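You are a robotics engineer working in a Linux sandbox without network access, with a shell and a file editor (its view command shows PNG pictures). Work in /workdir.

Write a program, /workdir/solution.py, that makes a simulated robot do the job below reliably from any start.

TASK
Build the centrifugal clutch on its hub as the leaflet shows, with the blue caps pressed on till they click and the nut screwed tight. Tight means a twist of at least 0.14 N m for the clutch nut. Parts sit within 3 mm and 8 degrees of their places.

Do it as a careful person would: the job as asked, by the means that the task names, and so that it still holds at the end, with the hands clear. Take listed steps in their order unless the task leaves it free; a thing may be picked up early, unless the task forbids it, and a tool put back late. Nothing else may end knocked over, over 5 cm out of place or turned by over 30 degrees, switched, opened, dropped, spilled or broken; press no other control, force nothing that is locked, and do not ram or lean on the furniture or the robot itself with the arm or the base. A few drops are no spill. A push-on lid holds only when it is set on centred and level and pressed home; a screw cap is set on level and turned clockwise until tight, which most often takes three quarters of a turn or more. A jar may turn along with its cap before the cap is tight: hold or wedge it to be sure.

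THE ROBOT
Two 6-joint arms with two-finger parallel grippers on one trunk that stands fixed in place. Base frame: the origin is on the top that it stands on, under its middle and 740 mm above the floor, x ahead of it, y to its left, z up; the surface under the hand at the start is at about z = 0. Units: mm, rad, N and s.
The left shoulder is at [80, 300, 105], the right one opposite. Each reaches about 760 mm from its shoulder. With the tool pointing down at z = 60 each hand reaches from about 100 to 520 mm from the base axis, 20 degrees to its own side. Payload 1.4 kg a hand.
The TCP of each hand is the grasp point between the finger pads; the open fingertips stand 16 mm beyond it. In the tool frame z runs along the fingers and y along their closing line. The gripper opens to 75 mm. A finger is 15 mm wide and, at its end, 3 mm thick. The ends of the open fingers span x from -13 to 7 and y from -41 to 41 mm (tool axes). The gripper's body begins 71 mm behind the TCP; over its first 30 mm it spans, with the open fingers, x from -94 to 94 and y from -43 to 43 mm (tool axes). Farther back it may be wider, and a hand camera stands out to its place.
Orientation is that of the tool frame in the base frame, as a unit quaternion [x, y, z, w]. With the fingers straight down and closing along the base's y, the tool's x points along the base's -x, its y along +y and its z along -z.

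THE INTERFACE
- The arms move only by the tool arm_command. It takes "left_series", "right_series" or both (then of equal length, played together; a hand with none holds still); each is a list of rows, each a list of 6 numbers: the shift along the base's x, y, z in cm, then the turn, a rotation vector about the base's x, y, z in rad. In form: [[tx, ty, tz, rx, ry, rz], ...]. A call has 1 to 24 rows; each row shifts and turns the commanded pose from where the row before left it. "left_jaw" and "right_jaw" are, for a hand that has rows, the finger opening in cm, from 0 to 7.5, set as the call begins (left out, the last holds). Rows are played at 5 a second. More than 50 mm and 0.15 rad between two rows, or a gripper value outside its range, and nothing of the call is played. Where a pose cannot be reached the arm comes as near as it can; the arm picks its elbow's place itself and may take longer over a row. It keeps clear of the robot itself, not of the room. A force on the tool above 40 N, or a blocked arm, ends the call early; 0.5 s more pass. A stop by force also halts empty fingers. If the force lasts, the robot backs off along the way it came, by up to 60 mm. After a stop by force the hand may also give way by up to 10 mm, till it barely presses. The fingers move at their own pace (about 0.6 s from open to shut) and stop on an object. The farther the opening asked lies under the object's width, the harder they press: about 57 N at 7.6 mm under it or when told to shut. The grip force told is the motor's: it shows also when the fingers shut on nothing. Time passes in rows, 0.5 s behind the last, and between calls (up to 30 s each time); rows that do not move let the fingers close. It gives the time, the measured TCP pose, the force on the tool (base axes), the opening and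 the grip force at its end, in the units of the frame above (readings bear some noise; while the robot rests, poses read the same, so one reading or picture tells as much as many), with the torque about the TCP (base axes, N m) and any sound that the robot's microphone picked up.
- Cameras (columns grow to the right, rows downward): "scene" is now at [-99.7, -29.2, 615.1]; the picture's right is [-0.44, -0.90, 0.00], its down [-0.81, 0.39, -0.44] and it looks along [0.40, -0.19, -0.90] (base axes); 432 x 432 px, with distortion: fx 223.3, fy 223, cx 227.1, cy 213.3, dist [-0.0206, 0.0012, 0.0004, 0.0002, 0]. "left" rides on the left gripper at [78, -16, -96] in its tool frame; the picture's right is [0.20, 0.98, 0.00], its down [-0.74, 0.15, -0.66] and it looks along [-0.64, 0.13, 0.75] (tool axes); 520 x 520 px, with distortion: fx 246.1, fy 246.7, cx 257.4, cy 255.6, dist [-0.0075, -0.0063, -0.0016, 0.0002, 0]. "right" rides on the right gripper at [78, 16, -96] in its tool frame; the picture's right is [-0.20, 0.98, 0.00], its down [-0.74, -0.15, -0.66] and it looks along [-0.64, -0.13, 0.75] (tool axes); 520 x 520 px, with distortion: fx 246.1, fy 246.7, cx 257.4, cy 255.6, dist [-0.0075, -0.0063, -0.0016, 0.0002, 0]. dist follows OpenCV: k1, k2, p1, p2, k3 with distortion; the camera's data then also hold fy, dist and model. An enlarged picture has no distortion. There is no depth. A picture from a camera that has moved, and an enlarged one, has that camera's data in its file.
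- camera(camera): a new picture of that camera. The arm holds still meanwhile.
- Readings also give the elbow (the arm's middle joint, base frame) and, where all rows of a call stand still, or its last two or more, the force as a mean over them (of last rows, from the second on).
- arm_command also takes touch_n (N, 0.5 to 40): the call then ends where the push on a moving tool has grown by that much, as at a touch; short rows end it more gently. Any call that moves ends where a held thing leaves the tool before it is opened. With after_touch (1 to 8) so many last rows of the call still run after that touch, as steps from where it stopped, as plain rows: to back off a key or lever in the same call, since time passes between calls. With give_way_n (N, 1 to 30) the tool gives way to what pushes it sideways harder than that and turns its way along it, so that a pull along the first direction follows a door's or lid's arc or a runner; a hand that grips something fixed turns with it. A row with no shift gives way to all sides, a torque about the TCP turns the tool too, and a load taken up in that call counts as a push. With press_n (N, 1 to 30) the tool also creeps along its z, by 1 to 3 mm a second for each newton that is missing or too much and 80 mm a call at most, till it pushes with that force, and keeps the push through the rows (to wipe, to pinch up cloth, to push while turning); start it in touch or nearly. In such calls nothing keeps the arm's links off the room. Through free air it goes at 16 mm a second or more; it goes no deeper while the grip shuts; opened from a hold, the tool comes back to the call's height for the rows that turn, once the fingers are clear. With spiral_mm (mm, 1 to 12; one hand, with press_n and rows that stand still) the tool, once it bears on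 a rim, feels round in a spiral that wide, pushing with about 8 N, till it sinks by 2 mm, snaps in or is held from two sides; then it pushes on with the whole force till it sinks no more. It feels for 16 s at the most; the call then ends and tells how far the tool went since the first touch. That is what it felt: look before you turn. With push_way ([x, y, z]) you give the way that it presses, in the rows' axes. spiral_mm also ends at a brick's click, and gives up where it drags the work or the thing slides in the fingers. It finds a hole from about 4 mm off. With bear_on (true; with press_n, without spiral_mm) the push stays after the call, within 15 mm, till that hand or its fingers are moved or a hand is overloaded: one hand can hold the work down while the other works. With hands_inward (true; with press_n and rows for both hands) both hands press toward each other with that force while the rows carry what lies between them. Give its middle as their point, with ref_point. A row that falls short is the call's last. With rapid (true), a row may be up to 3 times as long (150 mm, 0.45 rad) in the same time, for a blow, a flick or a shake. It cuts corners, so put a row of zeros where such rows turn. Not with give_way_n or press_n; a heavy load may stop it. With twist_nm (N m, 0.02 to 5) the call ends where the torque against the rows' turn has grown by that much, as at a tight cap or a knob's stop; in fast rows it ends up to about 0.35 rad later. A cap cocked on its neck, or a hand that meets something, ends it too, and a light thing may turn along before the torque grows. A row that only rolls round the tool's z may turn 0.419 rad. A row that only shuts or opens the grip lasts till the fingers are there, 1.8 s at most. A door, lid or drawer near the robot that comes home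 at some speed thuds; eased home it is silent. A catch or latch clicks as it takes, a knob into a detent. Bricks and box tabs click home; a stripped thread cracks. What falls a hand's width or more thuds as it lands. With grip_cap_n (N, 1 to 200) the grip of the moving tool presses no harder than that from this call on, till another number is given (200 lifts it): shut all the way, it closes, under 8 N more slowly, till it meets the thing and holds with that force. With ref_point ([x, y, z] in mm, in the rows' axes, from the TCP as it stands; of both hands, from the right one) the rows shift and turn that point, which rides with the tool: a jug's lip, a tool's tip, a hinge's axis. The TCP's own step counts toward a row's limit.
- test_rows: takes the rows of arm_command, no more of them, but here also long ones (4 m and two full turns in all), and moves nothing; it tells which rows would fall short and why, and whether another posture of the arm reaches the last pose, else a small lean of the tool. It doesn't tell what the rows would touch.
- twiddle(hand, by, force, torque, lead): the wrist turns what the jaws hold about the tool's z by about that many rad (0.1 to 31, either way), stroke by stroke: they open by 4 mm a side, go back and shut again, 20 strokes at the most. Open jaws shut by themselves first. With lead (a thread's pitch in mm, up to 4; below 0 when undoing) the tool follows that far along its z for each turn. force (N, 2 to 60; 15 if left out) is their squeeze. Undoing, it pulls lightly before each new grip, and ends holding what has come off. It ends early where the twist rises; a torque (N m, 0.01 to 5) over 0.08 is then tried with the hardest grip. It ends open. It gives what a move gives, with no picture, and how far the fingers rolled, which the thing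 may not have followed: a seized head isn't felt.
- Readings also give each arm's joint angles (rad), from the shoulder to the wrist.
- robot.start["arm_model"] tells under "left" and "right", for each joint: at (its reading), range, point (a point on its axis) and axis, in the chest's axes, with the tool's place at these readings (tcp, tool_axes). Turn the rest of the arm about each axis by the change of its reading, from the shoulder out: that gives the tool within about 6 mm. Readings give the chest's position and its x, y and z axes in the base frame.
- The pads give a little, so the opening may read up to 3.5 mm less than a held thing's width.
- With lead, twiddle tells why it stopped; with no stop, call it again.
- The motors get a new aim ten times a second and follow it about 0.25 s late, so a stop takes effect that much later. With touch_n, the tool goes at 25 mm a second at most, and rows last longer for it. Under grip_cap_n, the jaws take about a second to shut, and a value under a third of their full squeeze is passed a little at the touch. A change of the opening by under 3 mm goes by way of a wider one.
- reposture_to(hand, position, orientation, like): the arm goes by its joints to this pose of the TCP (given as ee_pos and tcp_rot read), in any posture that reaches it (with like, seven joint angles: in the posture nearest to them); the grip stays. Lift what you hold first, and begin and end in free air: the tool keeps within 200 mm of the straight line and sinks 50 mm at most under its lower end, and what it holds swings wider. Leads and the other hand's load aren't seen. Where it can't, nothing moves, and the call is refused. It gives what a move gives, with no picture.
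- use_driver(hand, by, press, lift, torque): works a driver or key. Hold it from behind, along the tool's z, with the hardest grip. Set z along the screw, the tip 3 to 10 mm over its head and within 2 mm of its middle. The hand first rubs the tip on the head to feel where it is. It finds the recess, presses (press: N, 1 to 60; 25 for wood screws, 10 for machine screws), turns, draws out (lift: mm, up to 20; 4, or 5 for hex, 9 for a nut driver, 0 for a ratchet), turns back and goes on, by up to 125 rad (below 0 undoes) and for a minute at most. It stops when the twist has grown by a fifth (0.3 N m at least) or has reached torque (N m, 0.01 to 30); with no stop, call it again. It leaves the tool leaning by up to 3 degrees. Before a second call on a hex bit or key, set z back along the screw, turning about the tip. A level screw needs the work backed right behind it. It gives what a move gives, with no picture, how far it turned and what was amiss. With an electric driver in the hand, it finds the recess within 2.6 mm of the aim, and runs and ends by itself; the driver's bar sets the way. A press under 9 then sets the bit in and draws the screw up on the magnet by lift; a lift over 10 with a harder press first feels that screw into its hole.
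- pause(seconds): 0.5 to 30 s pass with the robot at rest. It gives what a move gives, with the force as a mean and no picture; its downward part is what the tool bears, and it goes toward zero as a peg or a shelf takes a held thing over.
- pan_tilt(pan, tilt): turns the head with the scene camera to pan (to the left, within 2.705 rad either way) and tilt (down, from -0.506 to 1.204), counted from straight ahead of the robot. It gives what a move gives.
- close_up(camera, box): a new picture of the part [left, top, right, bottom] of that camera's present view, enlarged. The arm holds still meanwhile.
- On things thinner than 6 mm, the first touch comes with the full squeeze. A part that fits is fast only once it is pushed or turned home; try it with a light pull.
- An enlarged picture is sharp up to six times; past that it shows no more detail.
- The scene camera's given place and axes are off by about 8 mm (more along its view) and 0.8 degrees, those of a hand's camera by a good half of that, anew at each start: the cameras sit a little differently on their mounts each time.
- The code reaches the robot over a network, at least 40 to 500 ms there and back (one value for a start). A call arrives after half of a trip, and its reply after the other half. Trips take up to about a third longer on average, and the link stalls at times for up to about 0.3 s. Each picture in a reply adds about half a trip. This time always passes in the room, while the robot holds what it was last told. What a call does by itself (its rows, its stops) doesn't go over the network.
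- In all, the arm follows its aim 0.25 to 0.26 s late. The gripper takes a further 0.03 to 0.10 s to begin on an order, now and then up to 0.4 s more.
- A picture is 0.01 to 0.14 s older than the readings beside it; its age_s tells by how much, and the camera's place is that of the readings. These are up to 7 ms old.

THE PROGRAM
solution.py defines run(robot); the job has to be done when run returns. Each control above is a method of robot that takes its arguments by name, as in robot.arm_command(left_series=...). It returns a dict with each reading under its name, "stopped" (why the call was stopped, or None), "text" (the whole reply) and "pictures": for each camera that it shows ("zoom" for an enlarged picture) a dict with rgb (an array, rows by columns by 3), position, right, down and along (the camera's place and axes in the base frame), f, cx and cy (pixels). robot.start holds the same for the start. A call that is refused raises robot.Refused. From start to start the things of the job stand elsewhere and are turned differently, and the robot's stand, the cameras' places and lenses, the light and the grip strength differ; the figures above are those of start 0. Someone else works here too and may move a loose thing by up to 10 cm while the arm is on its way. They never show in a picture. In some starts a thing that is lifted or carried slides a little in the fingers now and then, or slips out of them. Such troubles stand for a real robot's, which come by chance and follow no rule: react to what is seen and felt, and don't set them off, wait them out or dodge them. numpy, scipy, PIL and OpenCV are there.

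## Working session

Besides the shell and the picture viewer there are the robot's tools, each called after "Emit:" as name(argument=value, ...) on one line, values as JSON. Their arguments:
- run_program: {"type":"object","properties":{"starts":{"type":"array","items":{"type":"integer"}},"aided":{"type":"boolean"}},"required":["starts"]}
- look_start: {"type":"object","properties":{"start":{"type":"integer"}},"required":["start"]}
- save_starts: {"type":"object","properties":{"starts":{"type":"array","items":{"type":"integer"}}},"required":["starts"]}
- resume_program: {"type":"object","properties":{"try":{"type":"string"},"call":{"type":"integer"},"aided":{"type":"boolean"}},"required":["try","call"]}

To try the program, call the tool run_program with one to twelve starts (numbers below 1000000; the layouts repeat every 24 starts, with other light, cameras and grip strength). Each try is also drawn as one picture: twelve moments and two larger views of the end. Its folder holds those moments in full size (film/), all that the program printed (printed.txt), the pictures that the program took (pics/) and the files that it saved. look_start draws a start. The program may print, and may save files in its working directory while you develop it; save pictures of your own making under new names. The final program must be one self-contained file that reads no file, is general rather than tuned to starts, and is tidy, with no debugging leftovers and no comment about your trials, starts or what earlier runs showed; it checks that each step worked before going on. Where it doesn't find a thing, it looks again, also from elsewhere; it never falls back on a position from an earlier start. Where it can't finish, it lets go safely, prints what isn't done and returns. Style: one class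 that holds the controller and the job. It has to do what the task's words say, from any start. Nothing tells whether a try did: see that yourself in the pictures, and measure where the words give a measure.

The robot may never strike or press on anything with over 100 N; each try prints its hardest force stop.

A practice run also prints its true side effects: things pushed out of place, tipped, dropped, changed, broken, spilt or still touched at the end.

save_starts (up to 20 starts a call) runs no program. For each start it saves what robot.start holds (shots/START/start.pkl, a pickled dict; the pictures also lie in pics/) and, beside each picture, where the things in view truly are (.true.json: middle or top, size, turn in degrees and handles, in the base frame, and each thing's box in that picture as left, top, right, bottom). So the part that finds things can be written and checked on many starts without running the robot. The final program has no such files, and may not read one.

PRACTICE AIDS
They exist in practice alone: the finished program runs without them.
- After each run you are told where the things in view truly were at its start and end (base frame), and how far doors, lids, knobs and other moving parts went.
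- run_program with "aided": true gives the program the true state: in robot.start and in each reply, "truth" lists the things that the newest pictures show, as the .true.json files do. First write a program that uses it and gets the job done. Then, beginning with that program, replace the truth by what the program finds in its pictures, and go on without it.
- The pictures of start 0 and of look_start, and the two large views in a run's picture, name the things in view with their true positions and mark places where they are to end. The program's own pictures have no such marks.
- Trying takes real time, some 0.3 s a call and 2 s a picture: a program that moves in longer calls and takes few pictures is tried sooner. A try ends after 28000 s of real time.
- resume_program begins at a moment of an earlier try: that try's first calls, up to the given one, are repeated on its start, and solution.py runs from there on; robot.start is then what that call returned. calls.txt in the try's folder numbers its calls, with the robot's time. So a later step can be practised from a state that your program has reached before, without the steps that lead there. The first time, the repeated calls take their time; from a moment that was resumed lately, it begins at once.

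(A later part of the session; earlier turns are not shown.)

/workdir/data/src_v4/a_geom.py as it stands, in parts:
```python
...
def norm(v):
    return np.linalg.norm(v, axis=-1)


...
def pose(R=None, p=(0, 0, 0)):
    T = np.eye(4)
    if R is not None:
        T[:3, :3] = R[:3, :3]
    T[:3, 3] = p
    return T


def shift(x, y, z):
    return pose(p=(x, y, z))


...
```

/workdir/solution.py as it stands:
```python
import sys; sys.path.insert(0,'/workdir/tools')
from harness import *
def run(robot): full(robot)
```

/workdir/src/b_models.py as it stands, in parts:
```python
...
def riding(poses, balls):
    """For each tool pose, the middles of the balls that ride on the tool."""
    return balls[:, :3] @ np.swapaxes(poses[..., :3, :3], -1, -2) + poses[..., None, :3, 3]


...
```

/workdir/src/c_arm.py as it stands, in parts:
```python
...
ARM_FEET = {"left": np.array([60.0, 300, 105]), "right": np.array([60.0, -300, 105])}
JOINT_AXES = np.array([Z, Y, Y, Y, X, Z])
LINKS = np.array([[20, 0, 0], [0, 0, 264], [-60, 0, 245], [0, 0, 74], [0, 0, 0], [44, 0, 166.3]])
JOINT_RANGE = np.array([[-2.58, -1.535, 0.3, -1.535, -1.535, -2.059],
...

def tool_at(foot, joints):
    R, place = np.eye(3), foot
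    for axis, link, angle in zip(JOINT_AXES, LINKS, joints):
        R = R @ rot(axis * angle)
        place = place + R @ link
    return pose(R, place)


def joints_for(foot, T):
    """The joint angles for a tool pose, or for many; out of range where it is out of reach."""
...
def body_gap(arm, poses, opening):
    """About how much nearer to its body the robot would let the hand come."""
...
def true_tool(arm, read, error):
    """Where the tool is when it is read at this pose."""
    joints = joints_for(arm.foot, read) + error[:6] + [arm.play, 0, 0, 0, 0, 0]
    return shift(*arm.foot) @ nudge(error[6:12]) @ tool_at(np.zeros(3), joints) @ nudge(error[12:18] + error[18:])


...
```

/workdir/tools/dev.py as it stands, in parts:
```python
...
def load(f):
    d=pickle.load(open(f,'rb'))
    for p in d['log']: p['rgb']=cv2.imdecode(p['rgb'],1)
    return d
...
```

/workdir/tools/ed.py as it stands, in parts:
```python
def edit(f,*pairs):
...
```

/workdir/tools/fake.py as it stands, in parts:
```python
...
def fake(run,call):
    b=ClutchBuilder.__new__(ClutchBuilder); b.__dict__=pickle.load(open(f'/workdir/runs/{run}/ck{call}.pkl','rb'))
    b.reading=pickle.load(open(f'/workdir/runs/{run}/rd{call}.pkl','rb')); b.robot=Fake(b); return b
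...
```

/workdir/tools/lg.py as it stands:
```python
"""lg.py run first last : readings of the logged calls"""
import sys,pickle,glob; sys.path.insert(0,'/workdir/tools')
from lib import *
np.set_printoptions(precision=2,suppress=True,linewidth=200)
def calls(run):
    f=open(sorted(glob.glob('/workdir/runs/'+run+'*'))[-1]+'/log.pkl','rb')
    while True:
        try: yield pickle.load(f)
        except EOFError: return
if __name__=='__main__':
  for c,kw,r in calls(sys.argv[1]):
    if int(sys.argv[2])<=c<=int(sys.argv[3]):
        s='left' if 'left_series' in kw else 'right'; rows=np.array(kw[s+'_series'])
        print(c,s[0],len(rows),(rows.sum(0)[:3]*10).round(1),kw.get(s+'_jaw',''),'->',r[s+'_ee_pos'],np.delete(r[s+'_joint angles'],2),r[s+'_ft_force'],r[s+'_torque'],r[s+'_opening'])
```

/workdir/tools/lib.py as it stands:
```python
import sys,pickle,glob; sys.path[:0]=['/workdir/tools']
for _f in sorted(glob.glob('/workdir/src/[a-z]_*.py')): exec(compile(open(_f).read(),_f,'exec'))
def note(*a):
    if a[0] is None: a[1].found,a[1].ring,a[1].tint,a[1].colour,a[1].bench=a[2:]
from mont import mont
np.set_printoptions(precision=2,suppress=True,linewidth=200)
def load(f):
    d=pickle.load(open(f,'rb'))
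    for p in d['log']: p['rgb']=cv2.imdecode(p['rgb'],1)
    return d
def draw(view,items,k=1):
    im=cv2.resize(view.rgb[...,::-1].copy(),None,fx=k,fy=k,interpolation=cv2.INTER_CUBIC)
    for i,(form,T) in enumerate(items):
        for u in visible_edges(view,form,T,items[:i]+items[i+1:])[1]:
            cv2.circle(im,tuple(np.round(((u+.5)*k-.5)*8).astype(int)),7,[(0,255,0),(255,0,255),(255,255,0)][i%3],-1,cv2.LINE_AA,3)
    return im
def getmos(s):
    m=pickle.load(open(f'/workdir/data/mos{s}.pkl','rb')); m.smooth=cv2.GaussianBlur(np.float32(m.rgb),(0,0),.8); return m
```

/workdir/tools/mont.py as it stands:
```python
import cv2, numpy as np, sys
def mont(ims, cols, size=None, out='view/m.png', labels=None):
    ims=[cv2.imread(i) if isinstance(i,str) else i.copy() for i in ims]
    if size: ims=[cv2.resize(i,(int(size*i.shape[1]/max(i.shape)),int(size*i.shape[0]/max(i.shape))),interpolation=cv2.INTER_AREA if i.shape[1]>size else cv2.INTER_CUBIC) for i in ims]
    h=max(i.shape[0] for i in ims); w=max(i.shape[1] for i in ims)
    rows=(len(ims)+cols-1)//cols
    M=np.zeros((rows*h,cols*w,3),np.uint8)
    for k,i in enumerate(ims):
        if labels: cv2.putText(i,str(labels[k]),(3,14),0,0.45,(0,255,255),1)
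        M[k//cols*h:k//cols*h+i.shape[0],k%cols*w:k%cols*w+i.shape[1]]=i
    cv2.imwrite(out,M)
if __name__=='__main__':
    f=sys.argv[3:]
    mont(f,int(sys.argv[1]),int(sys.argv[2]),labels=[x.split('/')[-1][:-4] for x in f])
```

```bash
cd /workdir && ls runs/047_start110/film runs/047_start119/film; python3 tools/mont.py 2 800 runs/047_start110/film/11* runs/047_start110/t0033.jpg runs/047_start119/t0381.jpg runs/047_start119/t0422.jpg
```

```text
runs/047_start110/film:
00_0s.png
01_11s.png
02_58s.png
03_75s.png
04_100s.png
05_118s.png
06_149s.png
07_179s.png
08_239s.png
09_287s.png
10_364s.png
11_417s.png

runs/047_start119/film:
00_0s.png
01_57s.png
02_109s.png
03_170s.png
04_267s.png
05_415s.png
06_595s.png
07_700s.png
08_862s.png
09_1042s.png
10_1200s.png
11_1454s.png
```

View /workdir/view/m.png

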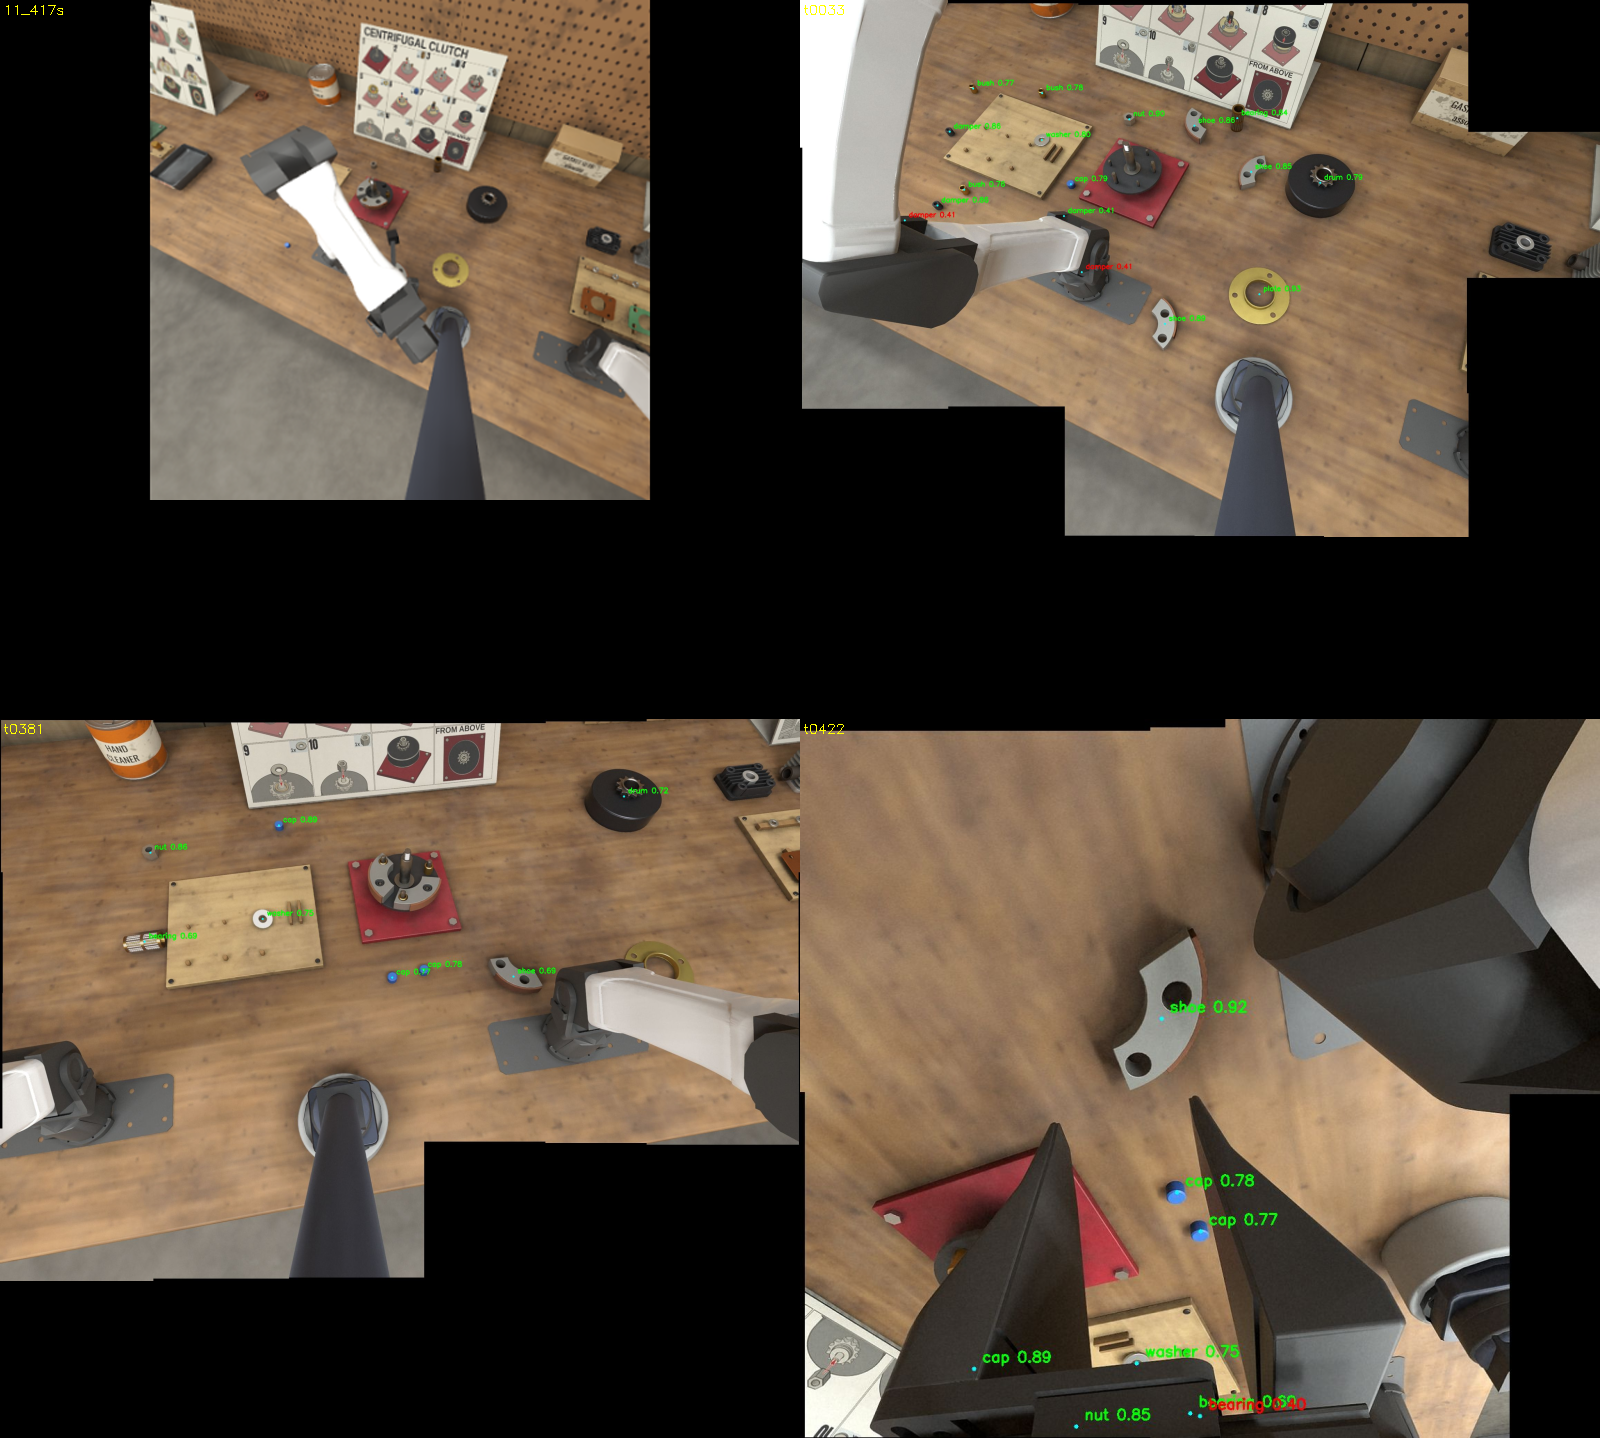

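```bash
cd /workdir && cat > /tmp/a.py <<'E'
import sys; sys.path.insert(0,'/workdir/tools')
from fake import *
from lg import calls
def detail(arm,T,opening):
    balls = np.array([[91, -19 * np.sign(arm.foot[1]), -91, 36], [-45, 0, -176, 70]] +
                     [[x, side * y, z, radius] for side in (-1, 1) for x, y, z, radius in
                      ([-73, 25, -57, 52], [-8, 25, -57, 52], [-16, opening / 2, -20, 56], [0, opening / 2, 8, 44])])
    points=riding(T,balls); G=[]
    for start, run, radius in BODY:
        along = np.clip((points - start) @ run / (run @ run), 0, 1)[..., None]
        G.append(norm(points - start - along * run) - radius - balls[:, 3])
    G=np.array(G); return '%.0f %s'%(G.min(),tuple(map(int,np.unravel_index(G.argmin(),G.shape))))
for run,ck,rng in (('047_start110',346,range(347,362)),('047_start119',354,[*range(382,392),*range(423,428),*range(456,465)])):
  b=fake(run,ck)
  for a in b.arms: print((a.error/UNITS)[:12])
  for c,kw,r in calls(run):
    if c in rng:
        s='left' if 'left_series' in kw else 'right'; a=b.arms[s=='right']
        T=pose(Rotation.from_quat(r[s+'_tcp_rot']).as_matrix(),r[s+'_ee_pos']); o=r[s+'_opening']
        t=true_tool(a,T,a.error); own=tool_at(a.foot,joints_for(a.foot,T)+a.error[:6])
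        print(c,s,T[:3,3],'read',detail(a,T,o),'head',detail(a,t,o),'own',detail(a,own,o),'REFUSED'*('meet' in r['text']),'LEAN'*('leant' in r['text']))
E
python3 /tmp/a.py; grep -h "leant" runs/04*/trace.txt | cut -c1-150; grep -l "leant" runs/04*/trace.txt; cat tools/selfc2.py | head -70
```

```text
[-0.45  0.82 -0.29 -0.25 -1.45  0.7  17.37 -4.06 -0.76 -0.09 -0.98 -0.  ]
[ 0.    0.65  0.2   0.    0.    0.    0.    0.    0.    0.   -1.    0.  ]
347 left [117.4 191.5 142.8] read 45 (4, 5) head 57 (4, 5) own 48 (4, 5)  
348 left [ 42.7 155.2  59.9] read 8 (2, 5) head 13 (2, 5) own 11 (2, 5)  
350 left [ 42.1 156.8  34.8] read -2 (2, 5) head 2 (2, 5) own 1 (2, 5)  
352 left [ 41.5 156.4  20.6] read -1 (2, 5) head 2 (2, 4) own 3 (2, 5)  
353 left [ 41.6 156.5  20.4] read 3 (2, 5) head 6 (2, 4) own 6 (2, 5)  
354 left [ 39.9 156.1  30.3] read 3 (2, 5) head 7 (2, 5) own 6 (2, 5)  
356 left [ 61.4 147.6  46. ] read 9 (2, 5) head 19 (2, 4) own 13 (2, 5) REFUSED 
357 left [ 61.2 147.6  46. ] read 9 (2, 5) head 19 (2, 4) own 13 (2, 5) REFUSED 
358 left [ 61.2 147.5  46. ] read 9 (2, 5) head 19 (2, 4) own 13 (2, 5) REFUSED 
359 left [ 61.2 147.5  46. ] read 9 (2, 5) head 19 (2, 4) own 13 (2, 5)  
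360 left [ 61.8 148.3  47.7] read 8 (2, 5) head 19 (2, 4) own 12 (2, 5) REFUSED 
361 left [ 61.8 148.2  47.7] read 9 (2, 5) head 19 (2, 4) own 13 (2, 5) REFUSED 
[-0.21  0.8   0.21 -0.87  0.36 -0.99  1.98  7.38  0.21  0.06 -1.11 -0.  ]
[-0.29  0.72  0.36 -2.47 -0.6  -0.98 -5.64  3.81  2.04 -0.03 -0.9  -0.  ]
382 right [ 154.8 -247.7   62.6] read 23 (5, 9) head 26 (3, 9) own 29 (5, 9)  
384 right [ 154.7 -249.8   40. ] read 19 (5, 0) head 16 (5, 0) own 15 (5, 0)  
386 right [ 154.1 -250.3   38.1] read 19 (3, 9) head 16 (5, 0) own 15 (5, 0) REFUSED 
387 right [ 154.1 -252.    36.7] read 19 (3, 9) head 16 (5, 0) own 15 (5, 0)  
388 right [ 159.2 -248.8   29.5] read 17 (5, 0) head 13 (5, 0) own 14 (5, 0)  
389 right [ 159.4 -248.8   28.5] read 16 (5, 0) head 13 (5, 0) own 13 (5, 0)  
390 right [ 159.5 -249.5   29.2] read 17 (5, 0) head 13 (5, 0) own 13 (5, 0)  LEAN
391 right [ 162.3 -249.1   56.4] read 28 (5, 9) head 29 (3, 9) own 32 (5, 0)  
423 right [ 157.7 -247.6   61. ] read 25 (5, 9) head 26 (3, 9) own 30 (3, 9)  
425 right [ 156.8 -250.9   40.4] read 18 (5, 0) head 15 (5, 0) own 14 (5, 0)  
427 right [ 156.8 -250.9   40.4] read 18 (5, 0) head 15 (5, 0) own 14 (5, 0) REFUSED 
456 left [ 158.3 -246.8   68.4] read 27 (5, 9) head 28 (5, 9) own 23 (5, 9)  
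457 left [ 158.1 -246.8   65.1] read 26 (5, 9) head 28 (5, 9) own 23 (5, 9)  
459 left [ 156.7 -245.6   43.5] read 23 (3, 9) head 22 (5, 0) own 19 (5, 0)  
461 left [ 157.6 -245.8   28.8] read 16 (5, 0) head 14 (5, 0) own 11 (5, 0)  
462 left [ 155.4 -246.3   24.6] read 11 (5, 0) head 9 (5, 0) own 6 (5, 0)  
463 left [ 155.6 -246.3   24.5] read 11 (5, 0) head 9 (5, 0) own 7 (5, 0)  
464 left [ 155.8 -242.6   27.3] read 12 (5, 0) head 10 (5, 0) own 8 (5, 0)  
390 TEXT arm_command the right forearm leant on something, up to 5 N
runs/047_start119/trace.txt
from lib import *
from scipy.optimize import least_squares
P=[p for p in pickle.load(open('data/selfc.pkl','rb')) if p[2]<2]
T=np.array([p[1] for p in P]); ok=np.array([p[2] for p in P]); jaw=np.array([p[0] for p in P])
F=ARM_FEET['right']
def pts(B): return B[:,:3]@np.swapaxes(T[:,:3,:3],1,2)+T[:,None,:3,3]
def cap(p,a,b,r):
    a,b=np.array(a,float),np.array(b,float); t=np.clip((p-a)@(b-a)/((b-a)@(b-a)),0,1); return norm(p-a-t[...,None]*(b-a))-r
names='camx camy camz  px0 px1 py pz pr tipr motx motz motr  by bz br b2r b2top p0x p0y p1x poler footx footz footr'.split()
x0=np.array([85,16,-104, -70,-10,30,-80,25,8,-44,-175,55, 80,0,60,50,100, 0,0,-30,40,0,0,70.])
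def model(x):
    d=dict(zip(names,x)); g=Record(**d)
    B=[[g.camx,g.camy,g.camz,36]]+[[a,y,g.pz,g.pr] for a in(g.px0,g.px1) for y in(-g.py,g.py)]+[[g.motx,0,g.motz,g.motr]]+[[0,y,8,g.tipr] for y in(-1,1)]+[[-16,y,-20,g.tipr+12] for y in(-1,1)]
    B=np.array(B); p=pts(B); p[:,-4:]+=(T[:,None,:3,1]*B[-4:,1,None])*jaw[:,None,None]/2
    G=np.stack([cap(p,[60,-300-g.by,g.bz],[60,-300+g.by,g.bz],g.br),cap(p,[60,-300,0],[60,-300,g.b2top],g.b2r),cap(p,[g.p0x,g.p0y,0],[g.p1x,g.p0y,600],g.poler),norm(p-[g.footx,0,g.footz])-g.footr],-1)-B[:,3,None]
    return G
def res(x):
    g=model(x).min((1,2)); return np.r_[np.logaddexp(0,np.where(ok,-g,g)/1.5)*np.where(ok,1,1.5),(x-x0)/15]
r=least_squares(res,x0,loss='soft_l1',max_nfev=40); G=model(r.x); g=G.min((1,2))
print(dict(zip(names,r.x.round(0).tolist())))
print('ok: pct',np.percentile(g[ok==1],[0,.5,1,3,10]),'bad',np.percentile(g[ok==0],[50,80,90,95,99,100]))
import collections; print(collections.Counter(tuple(int(v) for v in np.unravel_index(x.argmin(),x.shape)) for x in G[ok==0]).most_common(20))
for i in np.argsort(-np.where(ok,-g,g))[:12]: print(ok[i],jaw[i],'%.0f'%g[i],apply(T[i],BETWEEN_TIPS).round(0),'cam',apply(T[i],[78,16,-96]).round(0),'mot',apply(T[i],[-44,0,-166]).round(0),joints_for(F,T[i]))
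```

```bash
cd /workdir && cat runs/021*/solution.py | head -60; python3 - <<'E'
import pickle,glob
d=pickle.load(open(glob.glob('/workdir/runs/021*/t.pkl')[0],'rb'))
print(len(d)); 
for x in d[:2]: print([v if isinstance(v,(str,int,float)) else type(v) for v in x])
E
```

```text
import sys; sys.path.insert(0,'/workdir/tools')
from sol_aided0 import *
def run(robot):
    b=make(robot); arm=b.arms[1]; OUT=[]; rng=np.random.default_rng(0)
    def f():
        for jaw,n in((23,700),(75,200)):
            b.play(arm,[arm.aim]*4,jaw=jaw); k=0
            while k<n:
                p=arm.foot[:2]+polar(rng.uniform(90,190),rng.uniform(-100,140)*DEG) if rng.random()<.65 else polar(rng.uniform(90,170),rng.uniform(-110,20)*DEG)
                yaw=rng.uniform(0,360); lean=rng.uniform(-40,40)
                T=shift(*p,0)@spin(yaw*DEG)@pose(rot(Y*lean*DEG)@rot(X*np.pi))@shift(*-BETWEEN_TIPS)
                zs=[130,100,80,60,45,30,20,10,0]
                if slack(joints_for(arm.foot,np.array([shift(0,0,z)@T for z in zs]))).min()<0.01: continue
                up=joints_for(arm.foot,shift(0,0,130)@T)
                A=[arm.aim]+[tool_at(arm.foot,x) for x in np.linspace(arm.joints,up,3)[1:-1]]+[shift(0,0,z)@T for z in zs]
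                t=robot.test_rows(right_series=[np.r_[(c-a)[:3,3]/10,rotvec(c@inv(a))].tolist() for a,c in zip(A,A[1:])]); OUT.append((jaw,A[1:],t['text'])); k+=1
                if time.time()-S.t0>500: return
    go(f); pickle.dump(OUT,open('t.pkl','wb'))
900
[23, <class 'list'>, "right hand would fall short: row 10 (row 10: the arm would meet the robot's body; short by 8.0 mm and 0.0 rad; no clear posture reaches the last pose from here; it does with the tool turned by [-0.07, 0.244, 0.0] rad about the base axes)"]
[23, <class 'list'>, 'every row is in reach']
```

```bash
cd /workdir && cp -r src data/src_v5 && cat tools/ed.py && cat > /tmp/e.py <<'E'
import sys; sys.path.insert(0,'/workdir/tools')
from ed import edit
edit('src/c_arm.py',
'''JOINT_AXES = np.array([Z, Y, Y, Y, X, Z])
''','''JOINT_AXES = [np.pad(np.cross(np.eye(3), axis), (0, 1)) for axis in (Z, Y, Y, Y, X, Z)]  # as cross products
''',
'''def tool_at(foot, joints):
    R, place = np.eye(3), foot
    for axis, link, angle in zip(JOINT_AXES, LINKS, joints):
        R = R @ rot(axis * angle)
        place = place + R @ link
    return pose(R, place)
''','''def tool_at(foot, joints):
    """The tool's pose for a set of joint angles, or for many."""
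    T = shift(*foot)
    for axis, link, angle in zip(JOINT_AXES, LINKS, np.moveaxis(joints, -1, 0)[..., None, None]):
        T = T @ (np.eye(4) + np.sin(angle) * axis + (1 - np.cos(angle)) * (axis @ axis)) @ shift(*link)
    return T
''')
E
python3 /tmp/e.py; cat > /tmp/a.py <<'E'
import sys; sys.path.insert(0,'/workdir/tools')
from fake import *
from lg import calls
P=[p for p in pickle.load(open('data/selfc.pkl','rb')) if p[2]<2]
T=np.array([p[1] for p in P]); ok=np.array([p[2] for p in P])>0; jaw=np.array([p[0] for p in P])
arm=Record(foot=ARM_FEET['right'])
J=joints_for(arm.foot,T); print(np.abs(tool_at(arm.foot,J)-T).max())
def up(J):
    sh,el=(tool_at(arm.foot,J[...,:k])[...,None,:3,3] for k in (1,2)); run=el-sh
    p=riding(tool_at(arm.foot,J),np.array([[91,19,-91],[-45,0,-176],[-8,25,-57],[-8,-25,-57]]))
    al=np.clip(((p-sh)*run).sum(-1)/(run*run).sum(-1),0,1)[...,None]
    return norm(p-sh-al*run)
d=up(J); g=np.where(jaw>50,body_gap(arm,T,75),body_gap(arm,T,23))
print('ok',np.percentile(d[ok],[0,1,5],axis=0)); print('bad unexplained',np.c_[g,d][~ok&(g>6)])
for c,kw,r in calls('047_start119'):
    if c in (382,384,386,387,388,389,423,425,427): print(c,up(joints_for(arm.foot,pose(Rotation.from_quat(r['right_tcp_rot']).as_matrix(),r['right_ee_pos']))))
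E
python3 /tmp/a.py
```

```text
def edit(f,*pairs):
    s=open(f).read()
    for a,b in zip(pairs[::2],pairs[1::2]):
        if isinstance(a,tuple):
            assert s.count(a[0])==1,(s.count(a[0]),a[0]); i=s.index(a[0]); j=s.index(a[1],i+1) if a[1] else len(s); s=s[:i]+b+s[j:]
        else:
            assert s.count(a)==1,(s.count(a),a); s=s.replace(a,b)
    open(f,'w').write(s)
2.8421709430404007e-13
ok [[ 34.88  90.27  66.01  63.63]
 [ 50.29 131.54  84.88  82.9 ]
 [ 62.42 148.73 107.01 101.61]]
bad unexplained [[  6.41  44.63 185.94  96.39 119.97]
 [ 27.01 146.23 209.75 170.33 130.8 ]
 [  8.88 160.09 234.91 177.47 219.89]
 [ 13.29  33.19 193.14 102.04 106.01]
 [  8.25 130.82 231.29 163.21 201.11]
 [ 11.64  26.66 185.53  90.71 103.43]
 [ 28.44 154.47 213.27 141.91 189.53]
 [ 28.56  77.07 227.56 152.95 171.17]
 [  7.65  37.52 181.22  92.61  87.87]
 [  7.34 249.21 202.53 217.36 168.64]
 [  7.4   64.85 188.31 163.16 157.62]
 [ 27.39 249.58 231.   228.89 180.06]
 [ 16.71  86.98 230.8  170.66 164.52]
 [ 10.88 173.16 203.68 152.79 202.1 ]
 [  7.74 308.41 283.88 347.05 306.36]
 [ 10.03  24.87 183.79  89.1  101.43]
 [  8.04 196.23 230.73 181.24 230.93]
 [ 12.43 245.28 269.87 265.21 310.55]
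 [ 10.96 125.84 196.71 142.65 186.02]
 [ 13.99 114.29 244.99 202.62 222.19]
 [  6.7  223.94 166.77 185.42 139.35]
 [  8.39 262.18 229.6  228.52 180.45]
 [ 18.01 102.38 209.56 176.32 155.3 ]
 [  8.3  130.96 170.7  128.46  84.22]
 [  7.1   59.67 190.26 163.37 165.76]
 [  8.79 209.63 160.17 175.59 129.34]
 [  8.35 233.04 171.6  150.89 120.  ]
 [ 14.04  33.03 193.17 100.91 105.19]
 [ 11.87 190.11 197.47 152.52 202.31]
 [  7.14 237.57 193.56 177.15 222.22]
 [ 33.63 158.71 199.76 135.16 184.76]]
382 [ 44.46 203.09 119.97 124.83]
384 [ 41.7  199.88 120.6  126.37]
386 [ 41.8  199.95 120.9  126.67]
387 [ 41.79 200.01 120.97 126.94]
388 [ 45.24 202.38 127.29 133.05]
389 [ 45.25 202.29 127.57 133.35]
423 [ 45.7  204.74 122.28 128.11]
425 [ 42.46 199.42 120.93 126.07]
427 [ 42.48 199.41 120.96 126.04]
```

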